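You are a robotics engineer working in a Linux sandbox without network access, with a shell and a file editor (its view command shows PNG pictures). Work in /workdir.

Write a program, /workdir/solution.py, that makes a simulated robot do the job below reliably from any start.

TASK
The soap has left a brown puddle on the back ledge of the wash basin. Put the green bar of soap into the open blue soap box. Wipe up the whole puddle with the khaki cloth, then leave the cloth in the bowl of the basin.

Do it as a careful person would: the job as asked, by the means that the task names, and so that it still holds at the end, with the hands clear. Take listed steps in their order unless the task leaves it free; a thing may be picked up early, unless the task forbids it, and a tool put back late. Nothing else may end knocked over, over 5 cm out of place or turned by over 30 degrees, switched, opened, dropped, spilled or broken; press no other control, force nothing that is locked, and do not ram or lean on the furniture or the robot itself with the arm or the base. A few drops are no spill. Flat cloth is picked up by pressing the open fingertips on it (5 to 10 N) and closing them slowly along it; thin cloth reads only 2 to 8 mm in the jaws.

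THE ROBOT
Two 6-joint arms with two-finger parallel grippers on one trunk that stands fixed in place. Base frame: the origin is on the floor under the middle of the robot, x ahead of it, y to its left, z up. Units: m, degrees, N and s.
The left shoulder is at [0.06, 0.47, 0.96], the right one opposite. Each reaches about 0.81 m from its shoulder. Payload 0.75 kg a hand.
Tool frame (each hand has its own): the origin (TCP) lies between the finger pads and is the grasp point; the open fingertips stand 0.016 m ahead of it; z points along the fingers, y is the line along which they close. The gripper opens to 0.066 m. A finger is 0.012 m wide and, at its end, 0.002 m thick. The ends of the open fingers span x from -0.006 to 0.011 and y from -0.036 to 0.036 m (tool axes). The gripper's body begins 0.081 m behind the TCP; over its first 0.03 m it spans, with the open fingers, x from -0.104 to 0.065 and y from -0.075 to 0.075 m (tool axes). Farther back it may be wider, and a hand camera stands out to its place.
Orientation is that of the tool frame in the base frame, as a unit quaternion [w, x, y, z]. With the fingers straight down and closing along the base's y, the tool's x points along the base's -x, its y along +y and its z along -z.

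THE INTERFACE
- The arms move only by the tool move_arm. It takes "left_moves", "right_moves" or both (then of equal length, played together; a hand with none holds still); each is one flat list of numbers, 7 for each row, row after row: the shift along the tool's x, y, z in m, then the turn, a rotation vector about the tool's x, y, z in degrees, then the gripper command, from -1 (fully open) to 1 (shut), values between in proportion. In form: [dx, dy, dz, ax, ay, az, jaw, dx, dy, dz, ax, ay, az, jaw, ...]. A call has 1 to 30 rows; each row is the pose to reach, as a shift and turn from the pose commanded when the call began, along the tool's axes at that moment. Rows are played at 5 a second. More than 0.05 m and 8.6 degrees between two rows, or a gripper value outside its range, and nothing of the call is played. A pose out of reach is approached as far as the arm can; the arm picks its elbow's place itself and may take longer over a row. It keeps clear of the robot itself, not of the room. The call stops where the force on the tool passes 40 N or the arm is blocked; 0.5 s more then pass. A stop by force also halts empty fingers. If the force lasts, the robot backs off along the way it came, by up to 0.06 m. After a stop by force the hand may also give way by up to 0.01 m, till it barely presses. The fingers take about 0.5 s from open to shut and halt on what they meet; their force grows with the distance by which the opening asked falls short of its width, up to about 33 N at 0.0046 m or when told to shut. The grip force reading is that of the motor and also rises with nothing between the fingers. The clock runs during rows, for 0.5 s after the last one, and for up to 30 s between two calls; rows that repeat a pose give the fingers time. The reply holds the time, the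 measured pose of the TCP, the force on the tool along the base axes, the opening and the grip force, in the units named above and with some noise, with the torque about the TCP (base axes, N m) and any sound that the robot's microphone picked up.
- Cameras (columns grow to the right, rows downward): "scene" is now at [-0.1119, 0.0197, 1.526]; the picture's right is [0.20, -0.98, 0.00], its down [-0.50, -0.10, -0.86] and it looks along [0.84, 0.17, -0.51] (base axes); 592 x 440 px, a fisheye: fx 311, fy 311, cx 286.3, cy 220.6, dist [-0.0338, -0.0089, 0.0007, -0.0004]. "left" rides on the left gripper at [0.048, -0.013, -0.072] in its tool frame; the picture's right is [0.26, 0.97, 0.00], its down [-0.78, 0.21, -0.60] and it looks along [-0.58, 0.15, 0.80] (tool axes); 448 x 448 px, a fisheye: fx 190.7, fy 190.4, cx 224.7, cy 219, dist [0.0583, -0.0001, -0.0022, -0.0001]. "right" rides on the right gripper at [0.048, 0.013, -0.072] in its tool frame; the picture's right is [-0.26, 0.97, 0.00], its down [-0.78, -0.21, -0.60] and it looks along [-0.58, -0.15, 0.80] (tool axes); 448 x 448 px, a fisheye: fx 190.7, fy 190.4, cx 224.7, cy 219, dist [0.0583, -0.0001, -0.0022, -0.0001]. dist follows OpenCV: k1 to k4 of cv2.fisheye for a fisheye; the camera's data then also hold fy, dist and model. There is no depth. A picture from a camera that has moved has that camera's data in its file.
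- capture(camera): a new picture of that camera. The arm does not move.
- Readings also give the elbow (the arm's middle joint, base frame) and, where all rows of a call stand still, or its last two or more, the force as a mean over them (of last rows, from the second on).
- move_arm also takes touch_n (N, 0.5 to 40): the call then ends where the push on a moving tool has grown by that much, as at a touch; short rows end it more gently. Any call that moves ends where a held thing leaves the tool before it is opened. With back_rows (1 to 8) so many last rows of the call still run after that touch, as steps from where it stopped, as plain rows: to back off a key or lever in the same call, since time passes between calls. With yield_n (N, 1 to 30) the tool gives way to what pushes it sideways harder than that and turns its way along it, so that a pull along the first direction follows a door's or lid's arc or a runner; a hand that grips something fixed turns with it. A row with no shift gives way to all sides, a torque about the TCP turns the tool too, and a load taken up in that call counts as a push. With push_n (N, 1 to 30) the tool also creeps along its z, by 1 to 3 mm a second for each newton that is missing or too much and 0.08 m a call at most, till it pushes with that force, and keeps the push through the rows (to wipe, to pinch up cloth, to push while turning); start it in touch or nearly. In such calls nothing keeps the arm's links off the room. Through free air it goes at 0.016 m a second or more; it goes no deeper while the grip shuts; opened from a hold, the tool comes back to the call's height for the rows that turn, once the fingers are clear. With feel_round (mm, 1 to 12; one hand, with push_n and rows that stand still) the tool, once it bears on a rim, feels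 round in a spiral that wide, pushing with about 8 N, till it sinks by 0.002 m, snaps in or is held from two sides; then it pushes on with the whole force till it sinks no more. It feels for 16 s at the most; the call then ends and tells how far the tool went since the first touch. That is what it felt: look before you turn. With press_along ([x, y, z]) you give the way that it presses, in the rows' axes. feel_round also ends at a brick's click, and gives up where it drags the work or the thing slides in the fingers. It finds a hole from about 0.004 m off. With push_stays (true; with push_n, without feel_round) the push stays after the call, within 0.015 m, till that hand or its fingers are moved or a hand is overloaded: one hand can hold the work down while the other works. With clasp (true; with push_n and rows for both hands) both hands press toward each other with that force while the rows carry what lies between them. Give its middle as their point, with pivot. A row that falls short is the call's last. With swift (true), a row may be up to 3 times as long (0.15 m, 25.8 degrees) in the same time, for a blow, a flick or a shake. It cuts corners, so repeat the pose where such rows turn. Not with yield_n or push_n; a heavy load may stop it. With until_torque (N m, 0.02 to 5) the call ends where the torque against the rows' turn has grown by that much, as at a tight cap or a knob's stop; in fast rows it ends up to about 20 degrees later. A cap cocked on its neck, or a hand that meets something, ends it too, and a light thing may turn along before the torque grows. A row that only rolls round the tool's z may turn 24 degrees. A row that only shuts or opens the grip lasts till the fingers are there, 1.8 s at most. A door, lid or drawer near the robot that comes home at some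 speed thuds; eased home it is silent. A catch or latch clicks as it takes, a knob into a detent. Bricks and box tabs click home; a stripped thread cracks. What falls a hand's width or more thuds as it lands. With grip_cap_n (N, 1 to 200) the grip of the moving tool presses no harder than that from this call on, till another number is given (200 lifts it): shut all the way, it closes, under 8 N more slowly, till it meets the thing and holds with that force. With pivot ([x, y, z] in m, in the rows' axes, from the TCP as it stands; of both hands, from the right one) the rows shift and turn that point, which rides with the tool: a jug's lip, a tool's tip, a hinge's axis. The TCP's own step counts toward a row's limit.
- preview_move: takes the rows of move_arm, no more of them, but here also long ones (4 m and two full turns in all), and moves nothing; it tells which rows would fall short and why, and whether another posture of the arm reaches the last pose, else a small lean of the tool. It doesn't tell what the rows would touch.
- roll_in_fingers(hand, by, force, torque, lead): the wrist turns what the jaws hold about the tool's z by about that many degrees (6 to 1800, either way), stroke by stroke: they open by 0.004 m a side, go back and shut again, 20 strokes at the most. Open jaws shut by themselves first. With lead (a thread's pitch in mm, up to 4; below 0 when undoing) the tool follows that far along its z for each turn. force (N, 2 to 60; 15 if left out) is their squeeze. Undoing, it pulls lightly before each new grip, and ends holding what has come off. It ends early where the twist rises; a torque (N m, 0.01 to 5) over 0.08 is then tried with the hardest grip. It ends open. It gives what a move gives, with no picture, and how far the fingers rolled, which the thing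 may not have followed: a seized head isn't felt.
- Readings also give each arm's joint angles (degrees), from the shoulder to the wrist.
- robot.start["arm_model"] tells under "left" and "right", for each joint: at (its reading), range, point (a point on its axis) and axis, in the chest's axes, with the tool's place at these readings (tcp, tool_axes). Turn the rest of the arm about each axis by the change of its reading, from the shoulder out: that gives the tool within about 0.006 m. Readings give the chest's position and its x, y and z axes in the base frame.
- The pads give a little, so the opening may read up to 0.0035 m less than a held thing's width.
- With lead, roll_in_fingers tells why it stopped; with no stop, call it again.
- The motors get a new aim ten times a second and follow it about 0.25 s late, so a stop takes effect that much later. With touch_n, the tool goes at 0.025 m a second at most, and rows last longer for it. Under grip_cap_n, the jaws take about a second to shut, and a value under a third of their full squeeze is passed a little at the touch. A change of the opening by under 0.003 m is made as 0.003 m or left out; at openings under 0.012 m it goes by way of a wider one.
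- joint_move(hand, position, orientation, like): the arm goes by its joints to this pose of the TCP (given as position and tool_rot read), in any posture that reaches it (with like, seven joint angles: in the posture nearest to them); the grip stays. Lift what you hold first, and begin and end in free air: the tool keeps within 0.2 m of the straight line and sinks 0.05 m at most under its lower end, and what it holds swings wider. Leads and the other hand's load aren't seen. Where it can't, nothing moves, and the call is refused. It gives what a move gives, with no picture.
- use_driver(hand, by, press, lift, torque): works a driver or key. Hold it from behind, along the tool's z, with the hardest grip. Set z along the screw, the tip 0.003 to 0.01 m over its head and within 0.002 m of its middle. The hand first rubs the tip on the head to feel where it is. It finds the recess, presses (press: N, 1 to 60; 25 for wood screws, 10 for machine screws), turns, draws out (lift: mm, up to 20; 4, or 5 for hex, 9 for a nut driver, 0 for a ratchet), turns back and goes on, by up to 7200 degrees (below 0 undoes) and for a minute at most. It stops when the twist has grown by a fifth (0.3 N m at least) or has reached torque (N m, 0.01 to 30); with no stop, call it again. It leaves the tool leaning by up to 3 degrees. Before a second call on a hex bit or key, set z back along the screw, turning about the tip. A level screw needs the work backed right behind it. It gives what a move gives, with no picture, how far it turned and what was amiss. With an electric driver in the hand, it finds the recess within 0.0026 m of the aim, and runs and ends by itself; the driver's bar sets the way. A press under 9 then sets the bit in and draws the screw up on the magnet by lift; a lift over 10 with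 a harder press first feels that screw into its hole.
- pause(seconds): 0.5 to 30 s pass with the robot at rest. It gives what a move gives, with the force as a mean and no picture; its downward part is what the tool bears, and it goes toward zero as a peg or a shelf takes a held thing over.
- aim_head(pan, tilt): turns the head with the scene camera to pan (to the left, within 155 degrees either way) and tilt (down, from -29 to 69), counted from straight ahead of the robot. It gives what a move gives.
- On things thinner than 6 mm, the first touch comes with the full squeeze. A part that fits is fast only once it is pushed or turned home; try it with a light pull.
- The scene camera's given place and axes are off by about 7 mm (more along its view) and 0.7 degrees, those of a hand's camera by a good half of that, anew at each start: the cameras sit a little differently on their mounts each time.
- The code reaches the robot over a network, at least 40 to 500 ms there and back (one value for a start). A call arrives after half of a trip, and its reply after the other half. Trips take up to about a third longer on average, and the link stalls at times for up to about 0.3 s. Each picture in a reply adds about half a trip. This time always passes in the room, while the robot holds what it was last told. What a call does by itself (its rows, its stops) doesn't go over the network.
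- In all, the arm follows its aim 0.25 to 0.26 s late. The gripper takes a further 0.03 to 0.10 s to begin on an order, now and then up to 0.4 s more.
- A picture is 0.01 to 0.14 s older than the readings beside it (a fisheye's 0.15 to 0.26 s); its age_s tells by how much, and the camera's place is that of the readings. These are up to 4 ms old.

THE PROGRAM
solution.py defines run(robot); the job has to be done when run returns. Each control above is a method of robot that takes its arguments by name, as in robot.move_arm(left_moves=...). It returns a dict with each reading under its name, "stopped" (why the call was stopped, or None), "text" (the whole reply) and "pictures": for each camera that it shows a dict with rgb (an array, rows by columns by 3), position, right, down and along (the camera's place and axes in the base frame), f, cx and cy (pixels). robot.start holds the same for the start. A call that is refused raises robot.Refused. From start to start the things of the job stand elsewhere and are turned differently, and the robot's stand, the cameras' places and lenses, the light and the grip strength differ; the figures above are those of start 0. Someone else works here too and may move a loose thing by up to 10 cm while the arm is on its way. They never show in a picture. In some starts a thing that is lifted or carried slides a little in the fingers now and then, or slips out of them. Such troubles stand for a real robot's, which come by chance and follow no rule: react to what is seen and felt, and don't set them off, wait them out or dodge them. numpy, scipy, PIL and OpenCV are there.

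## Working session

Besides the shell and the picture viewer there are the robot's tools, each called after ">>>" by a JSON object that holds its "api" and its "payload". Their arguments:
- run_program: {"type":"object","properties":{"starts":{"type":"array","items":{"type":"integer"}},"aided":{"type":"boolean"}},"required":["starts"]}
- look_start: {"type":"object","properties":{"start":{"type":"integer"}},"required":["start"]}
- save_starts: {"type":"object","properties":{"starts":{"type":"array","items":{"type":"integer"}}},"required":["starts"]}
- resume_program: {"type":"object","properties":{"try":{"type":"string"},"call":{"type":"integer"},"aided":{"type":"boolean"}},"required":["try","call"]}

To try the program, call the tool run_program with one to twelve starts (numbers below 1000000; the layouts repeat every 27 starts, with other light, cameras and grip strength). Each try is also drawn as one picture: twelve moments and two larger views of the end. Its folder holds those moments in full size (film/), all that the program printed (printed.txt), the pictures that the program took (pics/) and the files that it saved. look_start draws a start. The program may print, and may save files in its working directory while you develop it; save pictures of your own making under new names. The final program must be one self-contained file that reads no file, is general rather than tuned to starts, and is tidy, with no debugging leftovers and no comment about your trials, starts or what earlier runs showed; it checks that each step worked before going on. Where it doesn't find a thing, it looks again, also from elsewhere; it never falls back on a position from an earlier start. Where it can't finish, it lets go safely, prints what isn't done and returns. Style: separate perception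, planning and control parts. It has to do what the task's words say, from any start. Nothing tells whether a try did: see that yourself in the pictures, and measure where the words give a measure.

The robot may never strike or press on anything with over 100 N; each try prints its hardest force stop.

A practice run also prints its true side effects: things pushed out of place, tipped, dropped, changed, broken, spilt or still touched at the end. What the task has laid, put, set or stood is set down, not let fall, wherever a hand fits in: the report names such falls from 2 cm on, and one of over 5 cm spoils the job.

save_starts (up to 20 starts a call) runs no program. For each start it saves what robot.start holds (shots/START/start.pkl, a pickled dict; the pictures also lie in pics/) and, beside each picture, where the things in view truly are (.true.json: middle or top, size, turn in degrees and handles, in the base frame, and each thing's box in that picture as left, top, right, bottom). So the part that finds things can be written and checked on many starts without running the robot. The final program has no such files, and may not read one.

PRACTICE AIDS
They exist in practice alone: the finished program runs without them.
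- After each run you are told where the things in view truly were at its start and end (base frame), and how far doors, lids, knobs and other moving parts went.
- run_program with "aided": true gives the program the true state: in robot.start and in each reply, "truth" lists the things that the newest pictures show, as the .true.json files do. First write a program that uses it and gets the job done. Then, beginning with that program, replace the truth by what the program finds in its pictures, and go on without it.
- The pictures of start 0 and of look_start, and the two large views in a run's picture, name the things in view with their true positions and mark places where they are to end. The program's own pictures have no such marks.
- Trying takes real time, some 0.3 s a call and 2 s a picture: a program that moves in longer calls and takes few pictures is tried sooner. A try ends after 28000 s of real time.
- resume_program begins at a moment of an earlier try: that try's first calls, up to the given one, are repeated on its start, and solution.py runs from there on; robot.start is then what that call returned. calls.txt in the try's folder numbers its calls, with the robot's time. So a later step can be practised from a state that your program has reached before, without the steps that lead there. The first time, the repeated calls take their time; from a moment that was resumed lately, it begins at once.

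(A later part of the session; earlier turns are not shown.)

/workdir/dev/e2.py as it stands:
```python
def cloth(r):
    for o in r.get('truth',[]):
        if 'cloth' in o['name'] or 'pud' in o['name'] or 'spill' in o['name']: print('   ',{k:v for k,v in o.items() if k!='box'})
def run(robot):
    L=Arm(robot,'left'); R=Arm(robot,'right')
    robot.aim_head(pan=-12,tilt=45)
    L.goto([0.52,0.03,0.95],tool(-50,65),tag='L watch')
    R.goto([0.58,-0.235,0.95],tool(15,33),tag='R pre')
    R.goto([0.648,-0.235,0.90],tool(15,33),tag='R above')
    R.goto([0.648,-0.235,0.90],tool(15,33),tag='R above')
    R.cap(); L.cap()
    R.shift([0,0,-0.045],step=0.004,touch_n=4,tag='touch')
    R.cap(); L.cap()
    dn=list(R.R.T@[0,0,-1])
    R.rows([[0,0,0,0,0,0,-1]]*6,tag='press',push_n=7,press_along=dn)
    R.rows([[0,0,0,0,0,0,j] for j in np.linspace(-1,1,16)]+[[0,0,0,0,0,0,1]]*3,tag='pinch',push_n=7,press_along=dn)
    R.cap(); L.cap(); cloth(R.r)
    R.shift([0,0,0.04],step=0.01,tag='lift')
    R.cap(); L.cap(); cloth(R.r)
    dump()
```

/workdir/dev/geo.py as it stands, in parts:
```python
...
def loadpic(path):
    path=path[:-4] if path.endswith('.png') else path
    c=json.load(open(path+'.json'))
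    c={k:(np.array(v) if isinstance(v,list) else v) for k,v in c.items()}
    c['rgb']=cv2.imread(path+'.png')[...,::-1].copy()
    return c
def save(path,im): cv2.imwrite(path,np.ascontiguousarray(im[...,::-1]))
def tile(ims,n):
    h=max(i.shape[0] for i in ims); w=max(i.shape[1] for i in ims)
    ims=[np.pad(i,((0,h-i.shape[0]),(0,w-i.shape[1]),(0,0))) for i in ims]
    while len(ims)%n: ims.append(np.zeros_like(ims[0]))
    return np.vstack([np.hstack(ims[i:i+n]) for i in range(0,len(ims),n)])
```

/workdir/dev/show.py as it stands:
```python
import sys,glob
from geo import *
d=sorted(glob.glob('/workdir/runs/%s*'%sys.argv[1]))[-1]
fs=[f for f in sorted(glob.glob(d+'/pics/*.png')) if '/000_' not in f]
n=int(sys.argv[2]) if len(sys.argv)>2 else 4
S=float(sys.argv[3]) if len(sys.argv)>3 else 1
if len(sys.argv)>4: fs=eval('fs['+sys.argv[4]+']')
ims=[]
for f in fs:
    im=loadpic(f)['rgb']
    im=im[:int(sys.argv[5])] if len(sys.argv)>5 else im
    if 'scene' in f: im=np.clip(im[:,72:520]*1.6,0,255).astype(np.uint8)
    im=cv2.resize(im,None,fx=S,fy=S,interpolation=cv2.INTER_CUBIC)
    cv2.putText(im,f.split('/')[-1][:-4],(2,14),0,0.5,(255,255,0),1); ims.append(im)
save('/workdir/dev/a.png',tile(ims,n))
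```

>>> {"api": "run_program", "payload": {"starts": [0,7,14], "aided": true}}

```text
start 0: the program ran to its end; ended at 63 s after 40 calls; force stops 0; side effects: none; picture: runs/010_start0/film.png
truly, at the start (base frame, m): bar of soap middle [0.39, 0.043, 0.702], turned 152.0 degrees; blue soap box top [0.526, 0.109, 0.693], turned -100.0 degrees; khaki wiping cloth middle [0.671, -0.247, 0.854], its own corners [[0.607, -0.287, 0.854], [0.619, -0.31, 0.852], [0.625, -0.304, 0.858], [0.613, -0.285, 0.853]], 28% lying open; wash basin top [0.505, -0.347, 0.766], turned -90.0 degrees; storage box lid middle [0.459, 0.096, 0.685], turned -79.0 degrees; basin tap lever middle [0.686, -0.347, 0.978], turned to 0.0 degrees (shut 0.0, open 90.0); soap box middle [0.526, 0.109, 0.701], turned -100.0 degrees; soap box lid middle [0.68, -0.45, 1.122], turned -90.0 degrees; storage box middle [0.459, 0.096, 0.622], turned -79.0 degrees; clothes peg middle [0.417, 0.085, 0.569], turned 13.0 degrees; clothes peg middle [0.424, 0.037, 0.569], turned 9.0 degrees
truly, at the end (base frame, m): bar of soap middle [0.52, 0.113, 0.706], turned 81.0 degrees; blue soap box top [0.521, 0.111, 0.693], turned -98.0 degrees; khaki wiping cloth middle [0.671, -0.247, 0.854], its own corners [[0.607, -0.287, 0.854], [0.619, -0.31, 0.852], [0.625, -0.304, 0.858], [0.613, -0.285, 0.853]], 28% lying open; wash basin top [0.505, -0.347, 0.766], turned -90.0 degrees; soap box middle [0.52, 0.111, 0.701], turned -98.0 degrees; storage box lid middle [0.459, 0.096, 0.685], turned -79.0 degrees; storage box middle [0.459, 0.096, 0.622], turned -79.0 degrees; clothes peg middle [0.504, 0.103, 0.569], turned 10.0 degrees; clothes peg middle [0.497, 0.126, 0.569], turned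 12.0 degrees; clothes peg middle [0.498, 0.15, 0.569], turned 14.0 degrees; clothes peg middle [0.417, 0.085, 0.569], turned 13.0 degrees; peg jaw middle [0.427, 0.043, 0.569], turned to -0.0 degrees (shut 0.0, open 14.0); peg jaw middle [0.42, 0.092, 0.569], turned to -0.0 degrees (shut 0.0, open 14.0); clothes peg middle [0.416, 0.061, 0.569], turned 11.0 degrees; clothes peg middle [0.424, 0.037, 0.569], turned 9.0 degrees; peg jaw middle [0.419, 0.067, 0.569], turned to -0.0 degrees (shut 0.0, open 14.0)
truly, parts that move: basin tap lever turns from 0 (shut) to 90 (open) degrees: 0 at the start, 0 to 0 on the way, 0 at the end; peg jaw turns from 0 (shut) to 14 (open) degrees: -0 at the start, -0 to -0 on the way, -0 at the end; peg jaw turns from 0 (shut) to 14 (open) degrees: -0 at the start, -0 to -0 on the way, -0 at the end; peg jaw turns from 0 (shut) to 14 (open) degrees: -0 at the start, -0 to -0 on the way, -0 at the end; peg jaw turns from 0 (shut) to 14 (open) degrees: -0 at the start, -0 to -0 on the way, -0 at the end; peg jaw turns from 0 (shut) to 14 (open) degrees: -0 at the start, -0 to -0 on the way, -0 at the end; peg jaw turns from 0 (shut) to 14 (open) degrees: -0 at the start, -0 to -0 on the way, -0 at the end; peg jaw turns from 0 (shut) to 14 (open) degrees: -0 at the start, -0 to -0 on the way, -0 at the end
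] -100.0/2
            find_body -> soap [0.3921 0.0483 0.7006] yaw 142 tool [ 4.7 -1.3 10.4]
 24  39.4 take/set_opening           l n10 p[0.3965 0.0464 0.7111] o0.0460 F[ 3 -3 -1]  
 25  41.1 move/travel                l n 5 p[0.3957 0.0484 0.7475] o0.0455 F[ 15 -18 -10]  
 26  44.7 move/travel                l n15 p[0.5153 0.1079 0.7579] o0.0455 F[-20  14   3]  
 27  45.8 move/travel                l n 2 p[0.5161 0.1091 0.754 ] o0.0455 F[ 3 -4  4]  
 28       run/carry/hand             cap left soap[0.517, 0.106, 0.744] 80.0/2 cloth[0.671, -0.247, 0.854] top 0.863  box[0.525, 0.109, 0.701] -100.0/2
            find_body -> box [0.5241 0.1166 0.7014] yaw 82 tool [11.7  1.4 52.3]
            find_body -> soap [0.5183 0.1116 0.7405] yaw 81 tool [ 3.6  0.3 13.2]
 29  47.5 move/travel                l n 3 p[0.521  0.1155 0.7381] o0.0455 F[-15  12   5]  
 30       run/carry/hand             cap left soap[0.521, 0.113, 0.728] 81.0/1 cloth[0.671, -0.247, 0.854] top 0.863  box[0.525, 0.109, 0.701] -100.0/2
            find_body -> box [0.5251 0.116  0.7   ] yaw 82 tool [ 3.   0.6 38. ]
            find_body -> soap [0.5228 0.1183 0.7242] yaw 82 tool [ 3.6  0.2 13.6]
 31  49.4 move/travel                l n 4 p[0.5245 0.1116 0.723 ] o0.0455 F[-8  6  3]  
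 32  50.7 move/travel                l n 3 p[0.5216 0.1148 0.7197] o0.0455 F[ 19 -15  -8]  
 33  53.4 release/set_opening        l n 5 p[0.5221 0.1149 0.7198] o0.0538 F[-5  4  0]  
 34  55.2 move/travel                l n 6 p[0.5208 0.1159 0.7413] o0.0538 F[ 22 -16 -10]  
 35       run/release/hand           cap left soap[0.52, 0.113, 0.706] 81.0/2 cloth[0.671, -0.247, 0.854] top 0.863  box[0.52, 0.111, 0.701] -98.0/2
            find_body -> box [0.5202 0.1181 0.6994] yaw 83 tool [ 3.9 -4.2 41.4]
 36  58.1 withdraw/set_opening       l n 6 p[0.5212 0.1162 0.741 ] o0.0658 F[1 0 0]  
 37  60.2 move/travel                l n 7 p[0.5222 0.1152 0.8214] o0.0658 F[-1  1 -8]  
 38  61.4 move/travel                l n 3 p[0.5247 0.0804 0.8615] o0.0658 F[-2  4  4]  
 39  62.4 move/travel                l n 2 p[0.5193 0.0826 0.8533] o0.0658 F[ 14 -11   2]  
 40       survey/look_down/hand      cap left soap[0.52, 0.113, 0.706] 81.0/2 cloth[0.671, -0.247, 0.854] top 0.863  box[0.52, 0.111, 0.701] -98.0/2
            find_body -> soap [0.5152 0.1238 0.701 ] yaw 82 tool [ 44.  -15.1 149.4]
            find_body -> box [0.515  0.1233 0.7032] yaw 82 tool [ 43.4 -15.1 147.3]
play [0.1664 0.9677 0.01   0.2383 0.084  0.2144 0.1145]

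start 7: the program ran to its end; ended at 51 s after 41 calls; force stops 0; side effects: none; picture: runs/010_start7/film.png
truly, at the start (base frame, m): bar of soap middle [0.431, 0.081, 0.701], turned -118.0 degrees; blue soap box top [0.511, 0.109, 0.691], turned 91.0 degrees; khaki wiping cloth middle [0.671, -0.247, 0.854], its own corners [[0.607, -0.287, 0.854], [0.619, -0.31, 0.852], [0.625, -0.304, 0.858], [0.613, -0.285, 0.853]], 28% lying open; wash basin top [0.505, -0.347, 0.766], turned -90.0 degrees; basin tap lever middle [0.686, -0.347, 0.978], turned to 0.0 degrees (shut 0.0, open 90.0); soap box lid middle [0.68, -0.45, 1.122], turned -90.0 degrees; storage box lid middle [0.459, 0.096, 0.685], turned -79.0 degrees; soap box middle [0.511, 0.109, 0.699], turned 91.0 degrees; storage box middle [0.459, 0.096, 0.622], turned -79.0 degrees; clothes peg middle [0.409, 0.108, 0.569], turned 15.0 degrees; peg jaw middle [0.412, 0.115, 0.569], turned to -0.0 degrees (shut 0.0, open 14.0); clothes peg middle [0.402, 0.131, 0.569], turned 8.0 degrees; peg jaw middle [0.42, 0.092, 0.569], turned to -0.0 degrees (shut 0.0, open 14.0); clothes peg middle [0.416, 0.061, 0.569], turned 11.0 degrees; peg jaw middle [0.405, 0.137, 0.569], turned to -0.0 degrees (shut 0.0, open 14.0); peg jaw middle [0.427, 0.044, 0.569], turned to -0.0 degrees (shut 0.0, open 14.0)
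truly, at the end (base frame, m): bar of soap middle [0.51, 0.112, 0.704], turned -87.0 degrees; blue soap box top [0.509, 0.11, 0.691], turned 92.0 degrees; khaki wiping cloth middle [0.671, -0.247, 0.854], its own corners [[0.607, -0.287, 0.854], [0.619, -0.31, 0.852], [0.625, -0.304, 0.858], [0.613, -0.285, 0.853]], 28% lying open; wash basin top [0.505, -0.347, 0.766], turned -90.0 degrees; soap box middle [0.509, 0.11, 0.699], turned 92.0 degrees; storage box lid middle [0.459, 0.096, 0.685], turned -79.0 degrees; storage box middle [0.459, 0.096, 0.622], turned -79.0 degrees; clothes peg middle [0.498, 0.15, 0.569], turned 14.0 degrees; peg jaw middle [0.5, 0.132, 0.569], turned to -0.0 degrees (shut 0.0, open 14.0); clothes peg middle [0.497, 0.126, 0.569], turned 12.0 degrees; peg jaw middle [0.501, 0.157, 0.569], turned to -0.0 degrees (shut 0.0, open 14.0); clothes peg middle [0.41, 0.108, 0.569], turned 15.0 degrees; peg jaw middle [0.413, 0.115, 0.569], turned to -0.0 degrees (shut 0.0, open 14.0); peg jaw middle [0.42, 0.092, 0.569], turned to -0.0 degrees (shut 0.0, open 14.0); clothes peg middle [0.417, 0.085, 0.569], turned 13.0 degrees; clothes peg middle [0.402, 0.131, 0.569], turned 8.0 degrees
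truly, parts that move: basin tap lever turns from 0 (shut) to 90 (open) degrees: 0 at the start, 0 to 0 on the way, 0 at the end; peg jaw turns from 0 (shut) to 14 (open) degrees: -0 at the start, -0 to -0 on the way, -0 at the end; peg jaw turns from 0 (shut) to 14 (open) degrees: -0 at the start, -0 to -0 on the way, -0 at the end; peg jaw turns from 0 (shut) to 14 (open) degrees: -0 at the start, -0 to -0 on the way, -0 at the end; peg jaw turns from 0 (shut) to 14 (open) degrees: -0 at the start, -0 to -0 on the way, -0 at the end; peg jaw turns from 0 (shut) to 14 (open) degrees: -0 at the start, -0 to -0 on the way, -0 at the end; peg jaw turns from 0 (shut) to 14 (open) degrees: -0 at the start, -0 to -0 on the way, -0 at the end; peg jaw turns from 0 (shut) to 14 (open) degrees: -0 at the start, -0 to -0 on the way, -0 at the end
.0864 0.7086] o0.0660 F[-13  12   6]  
 26       run/take/hand              cap left soap[0.433, 0.081, 0.701] -119.0/0 cloth[0.671, -0.247, 0.854] top 0.863  box[0.51, 0.109, 0.699] 91.0/0
            find_body -> soap [0.4328 0.0795 0.6979] yaw 57 tool [ 7.  -1.9 10.7]
 27  33.8 take/set_opening           l n10 p[0.4365 0.0855 0.709 ] o0.0461 F[-6  6  6]  
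 28  35.6 move/travel                l n 6 p[0.4356 0.0857 0.7456] o0.0461 F[ 12 -12 -10]  
 29  38.0 move/travel                l n 9 p[0.5128 0.1237 0.7562] o0.0461 F[-18  14   2]  
 30       run/carry/hand             cap left soap[0.513, 0.119, 0.748] -86.0/2 cloth[0.671, -0.247, 0.854] top 0.863  box[0.511, 0.108, 0.699] 91.0/0
            find_body -> box [0.5125 0.1111 0.6956] yaw 89 tool [10.6  3.8 60.8]
            find_body -> soap [0.5127 0.1171 0.7441] yaw -88 tool [ 6.2  1.2 12.2]
 31  39.7 move/travel                l n 4 p[0.5117 0.1185 0.7301] o0.0461 F[ 4 -3  2]  
 32       run/carry/hand             cap left soap[0.512, 0.114, 0.722] -88.0/5 cloth[0.671, -0.247, 0.854] top 0.863  box[0.511, 0.108, 0.699] 91.0/0
            find_body -> box [0.5109 0.1081 0.694 ] yaw 89 tool [ 8.4  3.4 36.2]
            find_body -> soap [0.5119 0.1116 0.717 ] yaw -90 tool [ 6.1  0.5 13.2]
 33  41.3 move/travel                l n 4 p[0.5126 0.1129 0.7168] o0.0461 F[-13  11   5]  
 34  42.3 move/travel                l n 2 p[0.5093 0.1163 0.7132] o0.0461 F[ 7 -7  2]  
 35  44.0 release/set_opening        l n 5 p[0.5093 0.1177 0.7129] o0.0528 F[ 8 -8  3]  
 36  46.0 move/travel                l n 7 p[0.5095 0.1181 0.7378] o0.0533 F[ 18 -14  -9]  
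 37       run/release/hand           cap left soap[0.51, 0.112, 0.704] -87.0/0 cloth[0.671, -0.247, 0.854] top 0.863  box[0.509, 0.11, 0.699] 92.0/0
            find_body -> box [0.5095 0.1092 0.6951] yaw 90 tool [ 6.2  3.6 42.8]
 38  47.9 withdraw/set_opening       l n 6 p[0.5082 0.1176 0.7382] o0.0655 F[ 18 -15  -8]  
 39  49.9 move/travel                l n 7 p[0.5093 0.1175 0.8167] o0.0655 F[-1  0 -9]  
 40  51.0 move/travel                l n 3 p[0.5144 0.1413 0.8469] o0.0655 F[-2  0 -7]  
 41       survey/look_down/hand      cap left soap[0.51, 0.112, 0.704] -87.0/0 cloth[0.671, -0.247, 0.854] top 0.863  box[0.509, 0.11, 0.699] 92.0/0
            find_body -> soap [0.5151 0.1221 0.6989] yaw 91 tool [ 19.   -0.2 148. ]
            find_body -> box [0.5135 0.1189 0.6991] yaw 89 tool [ 22.3   1.2 147.8]
play [0.1393 1.103  0.01   0.222  0.0588 0.216  0.1116]

start 14: the program ran to its end; ended at 39 s after 28 calls; force stops 0; side effects: none; picture: runs/010_start14/film.png
truly, at the start (base frame, m): bar of soap middle [0.375, 0.086, 0.701], turned 90.0 degrees; blue soap box top [0.507, 0.089, 0.691], turned 63.0 degrees; khaki wiping cloth middle [0.671, -0.247, 0.854], its own corners [[0.607, -0.287, 0.854], [0.62, -0.31, 0.852], [0.625, -0.304, 0.858], [0.613, -0.285, 0.853]], 28% lying open; wash basin top [0.505, -0.347, 0.766], turned -90.0 degrees; basin tap lever middle [0.686, -0.347, 0.978], turned to 0.0 degrees (shut 0.0, open 90.0); soap box lid middle [0.68, -0.45, 1.122], turned -90.0 degrees; storage box lid middle [0.459, 0.096, 0.685], turned -79.0 degrees; soap box middle [0.507, 0.089, 0.699], turned 63.0 degrees; storage box middle [0.459, 0.096, 0.622], turned -79.0 degrees; clothes peg middle [0.409, 0.109, 0.569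], turned 15.0 degrees; clothes peg middle [0.417, 0.086, 0.569], turned 13.0 degrees; clothes peg middle [0.416, 0.061, 0.569], turned 11.0 degrees; peg jaw middle [0.42, 0.092, 0.569], turned to -0.0 degrees (shut 0.0, open 14.0); peg jaw middle [0.412, 0.115, 0.569], turned to -0.0 degrees (shut 0.0, open 14.0); clothes peg middle [0.402, 0.132, 0.569], turned 8.0 degrees; peg jaw middle [0.405, 0.138, 0.569], turned to -0.0 degrees (shut 0.0, open 14.0)
truly, at the end (base frame, m): bar of soap middle [0.504, 0.088, 0.704], turned 63.0 degrees; blue soap box top [0.503, 0.092, 0.691], turned 64.0 degrees; khaki wiping cloth middle [0.671, -0.247, 0.854], its own corners [[0.607, -0.287, 0.854], [0.62, -0.31, 0.852], [0.625, -0.304, 0.858], [0.613, -0.285, 0.853]], 28% lying open; wash basin top [0.505, -0.347, 0.766], turned -90.0 degrees; soap box middle [0.503, 0.092, 0.699], turned 64.0 degrees; storage box lid middle [0.459, 0.096, 0.685], turned -79.0 degrees; storage box middle [0.459, 0.096, 0.622], turned -79.0 degrees; clothes peg middle [0.497, 0.126, 0.569], turned 12.0 degrees; peg jaw middle [0.5, 0.132, 0.569], turned to -0.0 degrees (shut 0.0, open 14.0); basin tap lever middle [0.686, -0.347, 0.978], turned to 0.0 degrees (shut 0.0, open 90.0); peg jaw middle [0.42, 0.092, 0.569], turned to -0.0 degrees (shut 0.0, open 14.0); clothes peg middle [0.417, 0.086, 0.569], turned 13.0 degrees; clothes peg middle [0.409, 0.108, 0.569], turned 15.0 degrees; peg jaw middle [0.412, 0.115, 0.569], turned to -0.0 degrees (shut 0.0, open 14.0); peg jaw middle [0.419, 0.067, 0.569], turned to -0.0 degrees (shut 0.0, open 14.0); clothes peg middle [0.402, 0.132, 0.569], turned 8.0 degrees
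truly, parts that move: basin tap lever turns from 0 (shut) to 90 (open) degrees: 0 at the start, 0 to 0 on the way, 0 at the end; peg jaw turns from 0 (shut) to 14 (open) degrees: -0 at the start, -0 to -0 on the way, -0 at the end; peg jaw turns from 0 (shut) to 14 (open) degrees: -0 at the start, -0 to -0 on the way, -0 at the end; peg jaw turns from 0 (shut) to 14 (open) degrees: -0 at the start, -0 to -0 on the way, -0 at the end; peg jaw turns from 0 (shut) to 14 (open) degrees: -0 at the start, -0 to -0 on the way, -0 at the end; peg jaw turns from 0 (shut) to 14 (open) degrees: -0 at the start, -0 to -0 on the way, -0 at the end; peg jaw turns from 0 (shut) to 14 (open) degrees: -0 at the start, -0 to -0 on the way, -0 at the end; peg jaw turns from 0 (shut) to 14 (open) degrees: -0 at the start, -0 to -0 on the way, -0 at the end
 0.863  box[0.507, 0.089, 0.699] 63.0/0
            find_body -> soap [0.3766 0.0914 0.7011] yaw 95 tool [ 4.6 -0.9 11.4]
 13  17.9 take/set_opening           l n10 p[0.3764 0.0955 0.7124] o0.0460 F[-13  14   6]  
 14  19.9 move/travel                l n 6 p[0.3751 0.0972 0.7439] o0.0460 F[ 13 -16 -11]  
 15  22.3 move/travel                l n 9 p[0.5006 0.1005 0.7524] o0.0460 F[-24  18   3]  
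 16       run/carry/hand             cap left soap[0.499, 0.092, 0.742] 62.0/9 cloth[0.671, -0.247, 0.854] top 0.863  box[0.507, 0.089, 0.699] 63.0/0
            find_body -> box [0.5046 0.0931 0.6998] yaw 69 tool [ 4.1 -3.8 53.1]
            find_body -> soap [0.4986 0.097  0.7391] yaw -113 tool [ 3.7  1.2 13.4]
 17  24.1 move/travel                l n 3 p[0.5071 0.098  0.7397] o0.0460 F[ 3 -3  4]  
 18       run/carry/hand             cap left soap[0.505, 0.089, 0.729] 65.0/6 cloth[0.671, -0.247, 0.854] top 0.863  box[0.507, 0.089, 0.699] 63.0/0
            find_body -> box [0.5054 0.0927 0.698 ] yaw 68 tool [ 4.1  3.5 41.3]
            find_body -> soap [0.506  0.0939 0.726 ] yaw -112 tool [ 3.7  0.5 13.4]
 19  26.2 move/travel                l n 5 p[0.5044 0.0976 0.7173] o0.0460 F[-20  17   6]  
 20  27.2 move/travel                l n 2 p[0.5067 0.0957 0.7192] o0.0460 F[-23  18   5]  
 21  30.0 release/set_opening        l n 5 p[0.5068 0.0957 0.7194] o0.0540 F[-19  14   4]  
 22  32.0 move/travel                l n 7 p[0.5047 0.0979 0.7361] o0.0540 F[ 5 -5 -9]  
 23  33.3 move/travel                l n 3 p[0.5086 0.0941 0.7474] o0.0540 F[ 25 -20  -8]  
 24       run/release/hand           cap left soap[0.504, 0.088, 0.704] 63.0/0 cloth[0.671, -0.247, 0.854] top 0.863  box[0.503, 0.092, 0.699] 64.0/0
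            find_body -> box [0.5014 0.0941 0.6985] yaw 67 tool [ 0.8 12.1 47.8]
 25  35.4 withdraw/set_opening       l n 6 p[0.5085 0.094  0.7471] o0.0660 F[ 25 -20  -8]  
 26  37.2 move/travel                l n 6 p[0.5087 0.0938 0.8185] o0.0660 F[ -3   2 -10]  
 27  38.5 move/travel                l n 3 p[0.5189 0.1234 0.8579] o0.0660 F[-27  19  -2]  
 28       survey/look_down/hand      cap left soap[0.504, 0.088, 0.704] 63.0/0 cloth[0.671, -0.247, 0.854] top 0.863  box[0.503, 0.092, 0.699] 64.0/0
            mount_error -> [ 2.1 -3.2 -0.7]
            find_body -> soap [0.5    0.0895 0.7005] yaw 66 tool [ 37.9   6.1 157.1]
            find_body -> box [0.4984 0.0914 0.702 ] yaw 68 tool [ 36.8   8.4 155.6]
play [0.1395 1.2    0.01   0.3257 0.042  0.108  0.1424]
```

```bash
cd /workdir/dev; sed 's/ cloth\[.*top 0.863//' ../runs/010_start0/printed.txt | head -45 | cut -c1-150; echo; sed 's/ cloth\[.*top 0.863//' ../runs/010_start7/printed.txt | head -45 | cut -c1-150
```

```text
  2       run/run/scene              cap scene soap[0.39, 0.043, 0.702] 152.0/12  box[0.526, 0.109, 0.701] -100.0/2
            find_basin -> [ 0.76  -0.334  0.85 ] yaw 0
  3       run/survey/hand            cap left soap[0.39, 0.043, 0.702] 152.0/12  box[0.526, 0.109, 0.701] -100.0/2
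            find_body -> soap [0.3859 0.0526 0.6872] yaw 151 tool [-45.6 -34.7 317.1]
            find_body -> box [0.513  0.1202 0.6992] yaw 80 tool [-172.3   33.5  304.6]
  4   4.8 move/travel                l n10 p[0.4833 0.0887 0.8385] o0.0660 F[-20  18   1]  
  5       survey/look_down/hand      cap left soap[0.39, 0.043, 0.702] 152.0/12  box[0.526, 0.109, 0.701] -100.0/2
            mount_error -> [ 2.7  2.5 -4.5]
            find_body -> soap [0.385  0.0476 0.7069] yaw 153 tool [ 97.3 -41.9 132. ]
            find_body -> box [0.5181 0.1148 0.7014] yaw 81 tool [-35.6  25.8 136.7]
  6   7.1 move/travel                l n 6 p[0.3885 0.0473 0.7733] o0.0660 F[ 15 -18  -6]  
  7       run/take/hand              cap left soap[0.39, 0.043, 0.702] 152.0/12  box[0.526, 0.109, 0.701] -100.0/2
            mount_error -> [ 2.6  2.6 -4. ]
            find_body -> soap [0.3874 0.0501 0.7008] yaw 152 tool [ 2.   1.8 72.2]
  8   9.2 move/travel                l n 5 p[0.393  0.0457 0.7482] o0.0660 F[-11  13   5]  
  9  10.3 move/travel                l n 2 p[0.3918 0.0478 0.7414] o0.0660 F[ 2 -5  4]  
 10       run/take/hand              cap left soap[0.39, 0.043, 0.702] 152.0/12  box[0.526, 0.109, 0.701] -100.0/2
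            mount_error -> [ 2.5  2.8 -3.6]
            find_body -> soap [0.3886 0.0499 0.7015] yaw 152 tool [ 3.8  0.3 39.8]
 11  16.5 move/travel                l n25 p[0.3871 0.0495 0.7303] o0.0660 F[-3  3  4]  
 12  22.1 move/travel                l n25 p[0.3896 0.0494 0.7266] o0.0660 F[ 6 -6  8]  
 13       run/take/hand              cap left soap[0.392, 0.039, 0.702] 142.0/4  box[0.525, 0.109, 0.701] -100.0/2
            find_body -> soap [0.3955 0.0463 0.7029] yaw 144 tool [ 3.6  5.2 23.4]
 14  24.2 move/travel                l n 6 p[0.3866 0.0512 0.7646] o0.0660 F[ 0  2 -8]  
 15  25.2 move/travel                l n 2 p[0.3895 0.0491 0.7738] o0.0660 F[ 16 -19  -7]  
 16  29.7 move/travel                l n19 p[0.4018 0.0426 0.7795] o0.0660 F[-15  17   2]  
 17  30.7 move/travel                l n 2 p[0.398  0.0433 0.774 ] o0.0660 F[ 3 -2  6]  
 18       run/take/hand              cap left soap[0.393, 0.042, 0.701] 141.0/12  box[0.525, 0.109, 0.701] -100.0/2
            mount_error -> [ 2.5  2.8 -3.6]
            find_body -> soap [0.3899 0.0496 0.701 ] yaw 142 tool [10.5  0.4 73.1]
 19  32.8 move/travel                l n 4 p[0.3948 0.0457 0.7418] o0.0660 F[ 3 -4  5]  
 20       run/take/hand              cap left soap[0.393, 0.042, 0.701] 141.0/12  box[0.525, 0.109, 0.701] -100.0/2
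            mount_error -> [ 2.5  2.8 -3.5]
            find_body -> soap [0.3908 0.0491 0.7008] yaw 142 tool [ 5.1  0.6 40.5]
 21  34.9 move/travel                l n 4 p[0.3929 0.0472 0.7106] o0.0660 F[-12  15   8]  
 22  36.1 move/travel                l n 3 p[0.3965 0.0464 0.7111] o0.0660 F[ 4 -6 -7]  
 23       run/take/hand              cap left soap[0.393, 0.042, 0.701] 141.0/12  box[0.525, 0.109, 0.701] -100.0/2
            find_body -> soap [0.3921 0.0483 0.7006] yaw 142 tool [ 4.7 -1.3 10.4]
 24  39.4 take/set_opening           l n10 p[0.3965 0.0464 0.7111] o0.0460 F[ 3 -3 -1]  
 25  41.1 move/travel                l n 5 p[0.3957 0.0484 0.7475] o0.0455 F[ 15 -18 -10]  
 26  44.7 move/travel                l n15 p[0.5153 0.1079 0.7579] o0.0455 F[-20  14   3]  
 27  45.8 move/travel                l n 2 p[0.5161 0.1091 0.754 ] o0.0455 F[ 3 -4  4]  
 28       run/carry/hand             cap left soap[0.517, 0.106, 0.744] 80.0/2  box[0.525, 0.109, 0.701] -100.0/2
            find_body -> box [0.5241 0.1166 0.7014] yaw 82 tool [11.7  1.4 52.3]
            find_body -> soap [0.5183 0.1116 0.7405] yaw 81 tool [ 3.6  0.3 13.2]

  2       run/run/scene              cap scene soap[0.431, 0.081, 0.701] -118.0/0  box[0.511, 0.109, 0.699] 91.0/0
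            find_basin -> [ 0.751 -0.343  0.85 ] yaw 0
  3       run/survey/hand            cap left soap[0.431, 0.081, 0.701] -118.0/0  box[0.511, 0.109, 0.699] 91.0/0
            find_body -> soap [0.4527 0.0978 0.693 ] yaw 61 tool [-111.5    9.6  311. ]
            find_body -> box [0.5228 0.1226 0.7149] yaw 87 tool [-181.4   34.8  288.7]
  4   4.4 move/travel                l n11 p[0.5206 0.1089 0.8498] o0.0660 F[-26  19  -1]  
  5       survey/look_down/hand      cap left soap[0.431, 0.081, 0.701] -118.0/0  box[0.511, 0.109, 0.699] 91.0/0
            mount_error -> [1.9 1.1 0. ]
            find_body -> soap [0.434  0.0932 0.6926] yaw 61 tool [ 85.7 -17.1 157.2]
            find_body -> box [0.5131 0.118  0.7012] yaw 90 tool [  6.7   7.9 148.4]
  6   7.5 move/travel                l n11 p[0.4324 0.1059 0.7613] o0.0660 F[ 14 -14  -6]  
  7   8.4 move/travel                l n 2 p[0.4338 0.0981 0.7677] o0.0660 F[-14  14   4]  
  8       run/take/hand              cap left soap[0.431, 0.081, 0.701] -118.0/0  box[0.511, 0.109, 0.699] 91.0/0
            mount_error -> [1.9 1.1 0.1]
            find_body -> soap [0.4326 0.0837 0.6979] yaw 59 tool [13.4 -5.1 70. ]
  9  10.2 move/travel                l n 4 p[0.4336 0.088  0.7384] o0.0660 F[-12  12   5]  
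 10       run/take/hand              cap left soap[0.431, 0.081, 0.701] -118.0/0  box[0.511, 0.109, 0.699] 91.0/0
            mount_error -> [2.  1.1 0.1]
            find_body -> soap [0.4314 0.0819 0.6979] yaw 59 tool [ 6.4 -1.  40.5]
 11  12.0 move/travel                l n 4 p[0.433  0.0862 0.7089] o0.0660 F[-12  14   6]  
 12       run/take/hand              cap left soap[0.431, 0.081, 0.701] -118.0/0  box[0.511, 0.109, 0.699] 91.0/0
            find_body -> soap [0.4301 0.08   0.6987] yaw 60 tool [ 6.8 -0.6 10.3]
 13  14.9 take/set_opening           l n10 p[0.4344 0.0847 0.7093] o0.0458 F[-6  8  4]  
 14  17.3 move/travel                l n 6 p[0.4342 0.0837 0.7499] o0.0000 F[ 8 -9 -1]  stopped in row 6 (left hand): the held thing left the tool; th
 15  19.8 withdraw/set_opening       l n 6 p[0.4332 0.0849 0.7497] o0.0660 F[-3  4  0]  
 16  21.6 move/travel                l n 6 p[0.4319 0.0865 0.805 ] o0.0660 F[-1  0 -8]  
 17  22.8 move/travel                l n 3 p[0.4333 0.0847 0.8185] o0.0660 F[ 2 -2 -8]  
 18  24.4 move/travel                l n 5 p[0.4916 0.1288 0.8506] o0.0660 F[-16  13  -2]  
 19       survey/look_down/hand      cap left soap[0.433, 0.081, 0.701] -119.0/0  box[0.51, 0.109, 0.699] 91.0/0
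            mount_error -> [1.9 1.1 0.1]
            find_body -> soap [0.436  0.0924 0.6927] yaw 60 tool [ 60.4  29.6 157.6]
            find_body -> box [0.5133 0.117  0.7005] yaw 90 tool [ -0.9 -23.5 150.3]
 20  26.6 move/travel                l n 6 p[0.4344 0.1001 0.7707] o0.0660 F[ 3 -2  4]  
 21  27.6 move/travel                l n 2 p[0.4326 0.1002 0.7624] o0.0660 F[-13  13   5]  
 22       run/take/hand              cap left soap[0.433, 0.081, 0.701] -119.0/0  box[0.51, 0.109, 0.699] 91.0/0
            mount_error -> [1.9 1.1 0.2]
            find_body -> soap [0.4344 0.0829 0.6977] yaw 58 tool [ 14.1 -10.   64.8]
 23  29.4 move/travel                l n 3 p[0.4345 0.0877 0.7382] o0.0660 F[-14  13   5]  
 24       run/take/hand              cap left soap[0.433, 0.081, 0.701] -119.0/0  box[0.51, 0.109, 0.699] 91.0/0
            find_body -> soap [0.4337 0.0809 0.6973] yaw 57 tool [ 6.2 -2.9 40.5]
 25  30.9 move/travel                l n 4 p[0.435  0.0864 0.7086] o0.0660 F[-13  12   6]  
 26       run/take/hand              cap left soap[0.433, 0.081, 0.701] -119.0/0  box[0.51, 0.109, 0.699] 91.0/0
            find_body -> soap [0.4328 0.0795 0.6979] yaw 57 tool [ 7.  -1.9 10.7]
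 27  33.8 take/set_opening           l n10 p[0.4365 0.0855 0.709 ] o0.0461 F[-6  6  6]  
 28  35.6 move/travel                l n 6 p[0.4356 0.0857 0.7456] o0.0461 F[ 12 -12 -10]  
```

```bash
cd /workdir/dev; ls ../runs/007_start2/pics ../runs/005_start2/pics | grep png | tr '\n' ' '; python show.py 005_start2 5 0.85; sed 's/F \[.*o 0/o 0/' ../runs/005_start2/printed.txt | cut -c1-170 | head -20
```

```text
000_left.png 000_right.png 000_scene.png 007_right.png 008_left.png 011_right.png 012_left.png 016_right.png 017_left.png 019_right.png 020_left.png 050_left.png 062_right.png 074_right.png 078_right.png 079_scene.png 081_right.png 082_scene.png 084_right.png 088_right.png 089_scene.png L watch t 4.3 p [0.4997 0.0298 0.9658] z [ 0.584 -0.625 -0.518] y [ 0.711  0.702 -0.044] o 0.0661 g 0.0 q [44.3, 25.7, 0.0, 91.0, 26.1, 5.2, -24.3] stop None []
R pre t 6.8 p [ 0.5738 -0.2368  0.9481] z [ 0.512  0.138 -0.848] y [-0.255  0.967  0.003] o 0.0661 g 0.0 q [26.5, 23.7, 0.0, 84.4, -9.3, 40.7, 17.1] stop None []
R above t 8.2 p [ 0.6497 -0.2309  0.9015] z [ 0.537  0.144 -0.831] y [-0.264  0.964 -0.004] o 0.0661 g 0.2 q [23.5, 40.0, 0.0, 66.3, -7.3, 40.6, 12.2] stop None []
R above t 9.3 p [ 0.6503 -0.235   0.9003] z [ 0.525  0.14  -0.839] y [-0.257  0.967  0.001] o 0.0661 g 0.0 q [23.1, 40.2, 0.0, 65.7, -6.6, 41.7, 11.8] stop None []
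cap right ['stopped', 'text', 'taken', 'truth', 'pictures'] taken
cap left ['stopped', 'text', 'taken', 'truth', 'pictures'] taken
touch t 12.2 p [ 0.6533 -0.2355  0.8893] z [ 0.525  0.14  -0.839] y [-0.257  0.967  0.001] o 0.0661 g 0.1 q [22.9, 41.5, 0.0, 65.5, -6.6, 40.5, 11.8] stop stopped in row 
cap right ['stopped', 'text', 'taken', 'truth', 'pictures'] taken
cap left ['stopped', 'text', 'taken', 'truth', 'pictures'] taken
press t 15.2 p [ 0.6548 -0.2347  0.886 ] z [ 0.531  0.149 -0.834] y [-0.261  0.965  0.007] o 0.0661 g 0.0 q [22.8, 41.8, 0.0, 65.9, -6.2, 39.2, 11.4] stop None []
pinch t 25.9 p [ 0.6598 -0.2352  0.8716] z [ 0.557  0.151 -0.817] y [-0.257  0.966  0.004] o 0.0065 g 10.8 q [22.7, 43.1, 0.0, 67.2, -7.4, 35.0, 12.5] stop None []
cap right ['stopped', 'text', 'taken', 'truth', 'pictures'] taken
cap left ['stopped', 'text', 'taken', 'truth', 'pictures'] taken
    {'name': 'khaki wiping cloth', 'centre': [0.673, -0.241, 0.858], 'corners': [[0.726, -0.186, 0.859], [0.619, -0.218, 0.854], [0.617, -0.292, 0.852], [0.721, -0.306, 0
lift t 29.1 p [ 0.6532 -0.2375  0.8752] z [ 0.507  0.134 -0.852] y [-0.256  0.967 -0.   ] o 0.005 g 32.7 q [22.7, 43.1, 0.0, 65.0, -6.3, 40.8, 11.4] stop None []
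cap right ['stopped', 'text', 'taken', 'truth', 'pictures'] taken
cap left ['stopped', 'text', 'taken', 'truth', 'pictures'] taken
    {'name': 'khaki wiping cloth', 'centre': [0.664, -0.244, 0.859], 'corners': [[0.723, -0.195, 0.859], [0.614, -0.216, 0.853], [0.604, -0.287, 0.842], [0.706, -0.313, 0
```

View /workdir/dev/a.png

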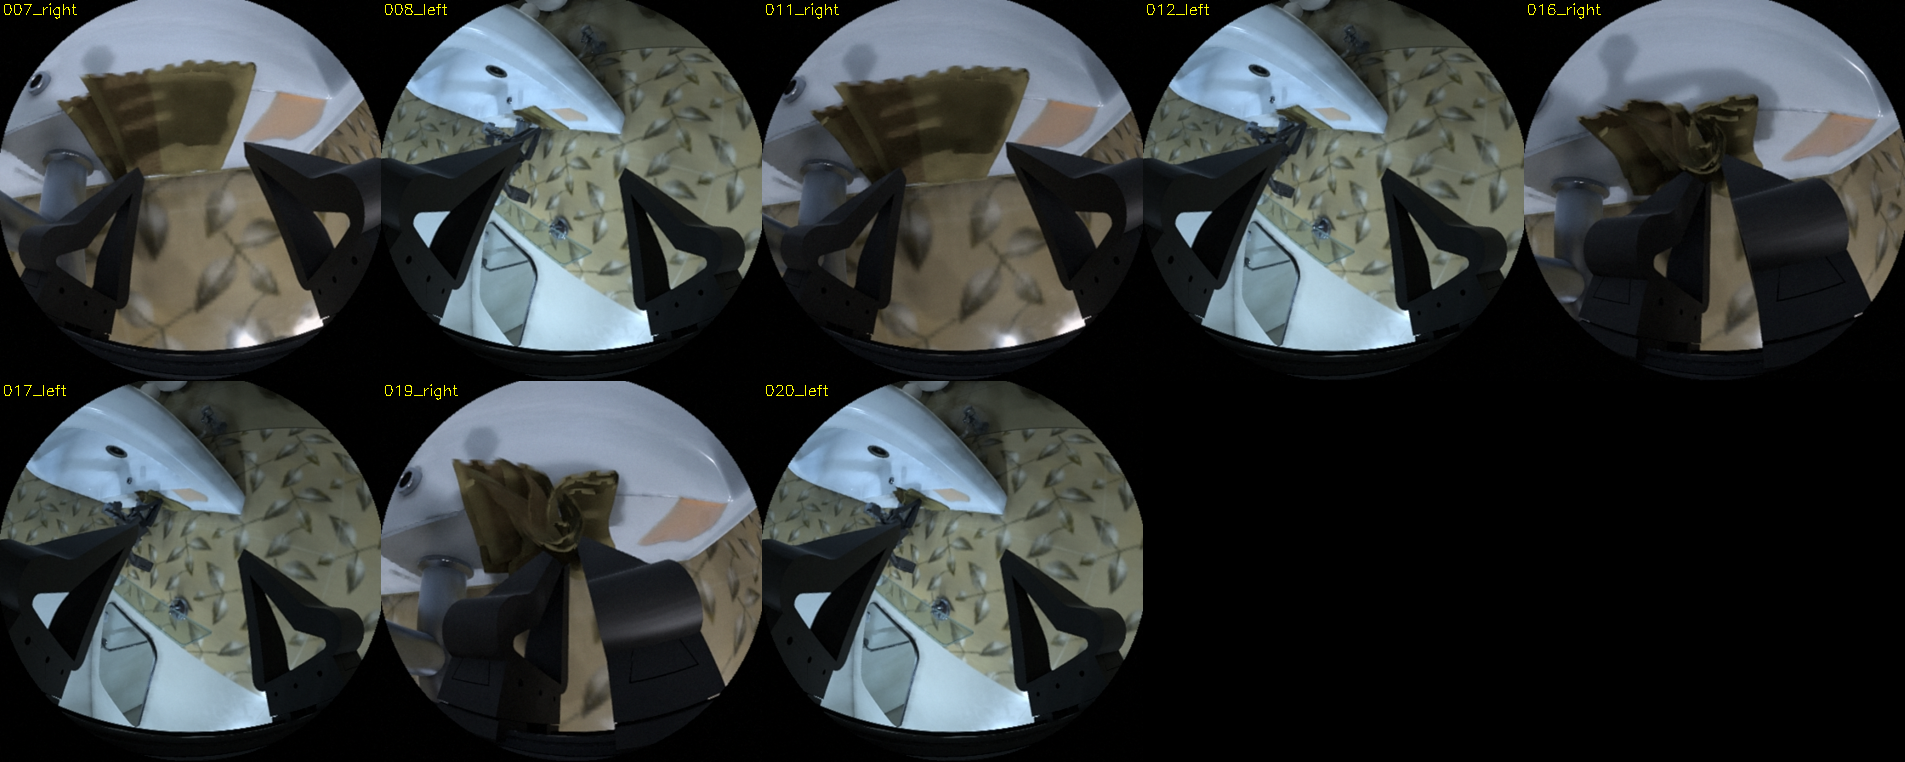

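```bash
cd /workdir/dev; sed -n '/def run/,$p' e2.py | cut -c1-200; sed -n '/def run/,$p' e4.py | cut -c1-200; python - <<'E'
import geo,glob,numpy as np,cv2
fs=['../runs/006_start2/pics/'+f for f in sorted(__import__('os').listdir('../runs/006_start2/pics')) if f.endswith('right.png')][5:]+['../runs/007_start2/pics/%s_right.png'%n for n in('062','074','078','081','084','088') if glob.glob('../runs/007_start2/pics/%s_right.png'%n)]
print(fs)
geo.save('a.png',geo.tile([np.clip(geo.loadpic(f)['rgb'][:270]*1.3,0,255).astype(np.uint8) for f in fs],4))
E
```

```text
def run(robot):
    L=Arm(robot,'left'); R=Arm(robot,'right')
    robot.aim_head(pan=-12,tilt=45)
    L.goto([0.52,0.03,0.95],tool(-50,65),tag='L watch')
    R.goto([0.58,-0.235,0.95],tool(15,33),tag='R pre')
    R.goto([0.648,-0.235,0.90],tool(15,33),tag='R above')
    R.goto([0.648,-0.235,0.90],tool(15,33),tag='R above')
    R.cap(); L.cap()
    R.shift([0,0,-0.045],step=0.004,touch_n=4,tag='touch')
    R.cap(); L.cap()
    dn=list(R.R.T@[0,0,-1])
    R.rows([[0,0,0,0,0,0,-1]]*6,tag='press',push_n=7,press_along=dn)
    R.rows([[0,0,0,0,0,0,j] for j in np.linspace(-1,1,16)]+[[0,0,0,0,0,0,1]]*3,tag='pinch',push_n=7,press_along=dn)
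    R.cap(); L.cap(); cloth(R.r)
    R.shift([0,0,0.04],step=0.01,tag='lift')
    R.cap(); L.cap(); cloth(R.r)
    dump()
def run(robot):
    L=Arm(robot,'left'); R=Arm(robot,'right',1)
    L.r=R.r=robot.pause(seconds=0.5)
    L.goto([0.45,0.15,1.0],tool(-40,20),tag='L away')
    p0=R.p; R0=R.R
    for k in range(2):
        R.shift([0,0.02,-0.03],step=0.01,tag='down')
        dn=list(R.R.T@[0,0,-1])
        R.rows([[0,0,0,0,0,0,1]]*4,tag='press',push_n=5,press_along=dn)
        for j in range(1+k):
            R.shift([0,0.11,0],step=0.01,tag='wipe',push_n=5,press_along=dn)
            R.shift([0,-0.11,0],step=0.01,tag='wipe back',push_n=5,press_along=dn)
        R.shift([0,0,0.06],step=0.01,tag='lift')
        R.goto(p0,R0,tag='back')
        R.cap(); cloth(R.r)
    R.shift([0,0,0.05],step=0.01,tag='lift')
    R.goto([0.52,-0.27,0.93],tool(30,15),step=0.02,tag='over bowl')
    R.cap(); R.cap('scene'); cloth(R.r)
    R.goto([0.495,-0.32,0.82],tool(40,8),step=0.02,tag='in bowl')
    R.cap(); R.cap('scene'); cloth(R.r)
    dn=list(R.R.T@[0,0,-1])
    R.rows([[0,0,0,0,0,0,1]]*12,tag='press',push_n=2,press_along=dn)
    R.cap(); cloth(R.r)
    R.rows([[0,0,0,0,0,0,j] for j in (0.5,0,-0.5,-0.5)],tag='open')
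    R.goto([0.47,-0.32,0.95],tool(40,8),step=0.02,tag='up')
    R.cap(); R.cap('scene'); cloth(R.r)
    dump()
['../runs/006_start2/pics/047_right.png', '../runs/007_start2/pics/062_right.png', '../runs/007_start2/pics/074_right.png', '../runs/007_start2/pics/078_right.png', '../runs/007_start2/pics/081_right.png', '../runs/007_start2/pics/084_right.png', '../runs/007_start2/pics/088_right.png']
```

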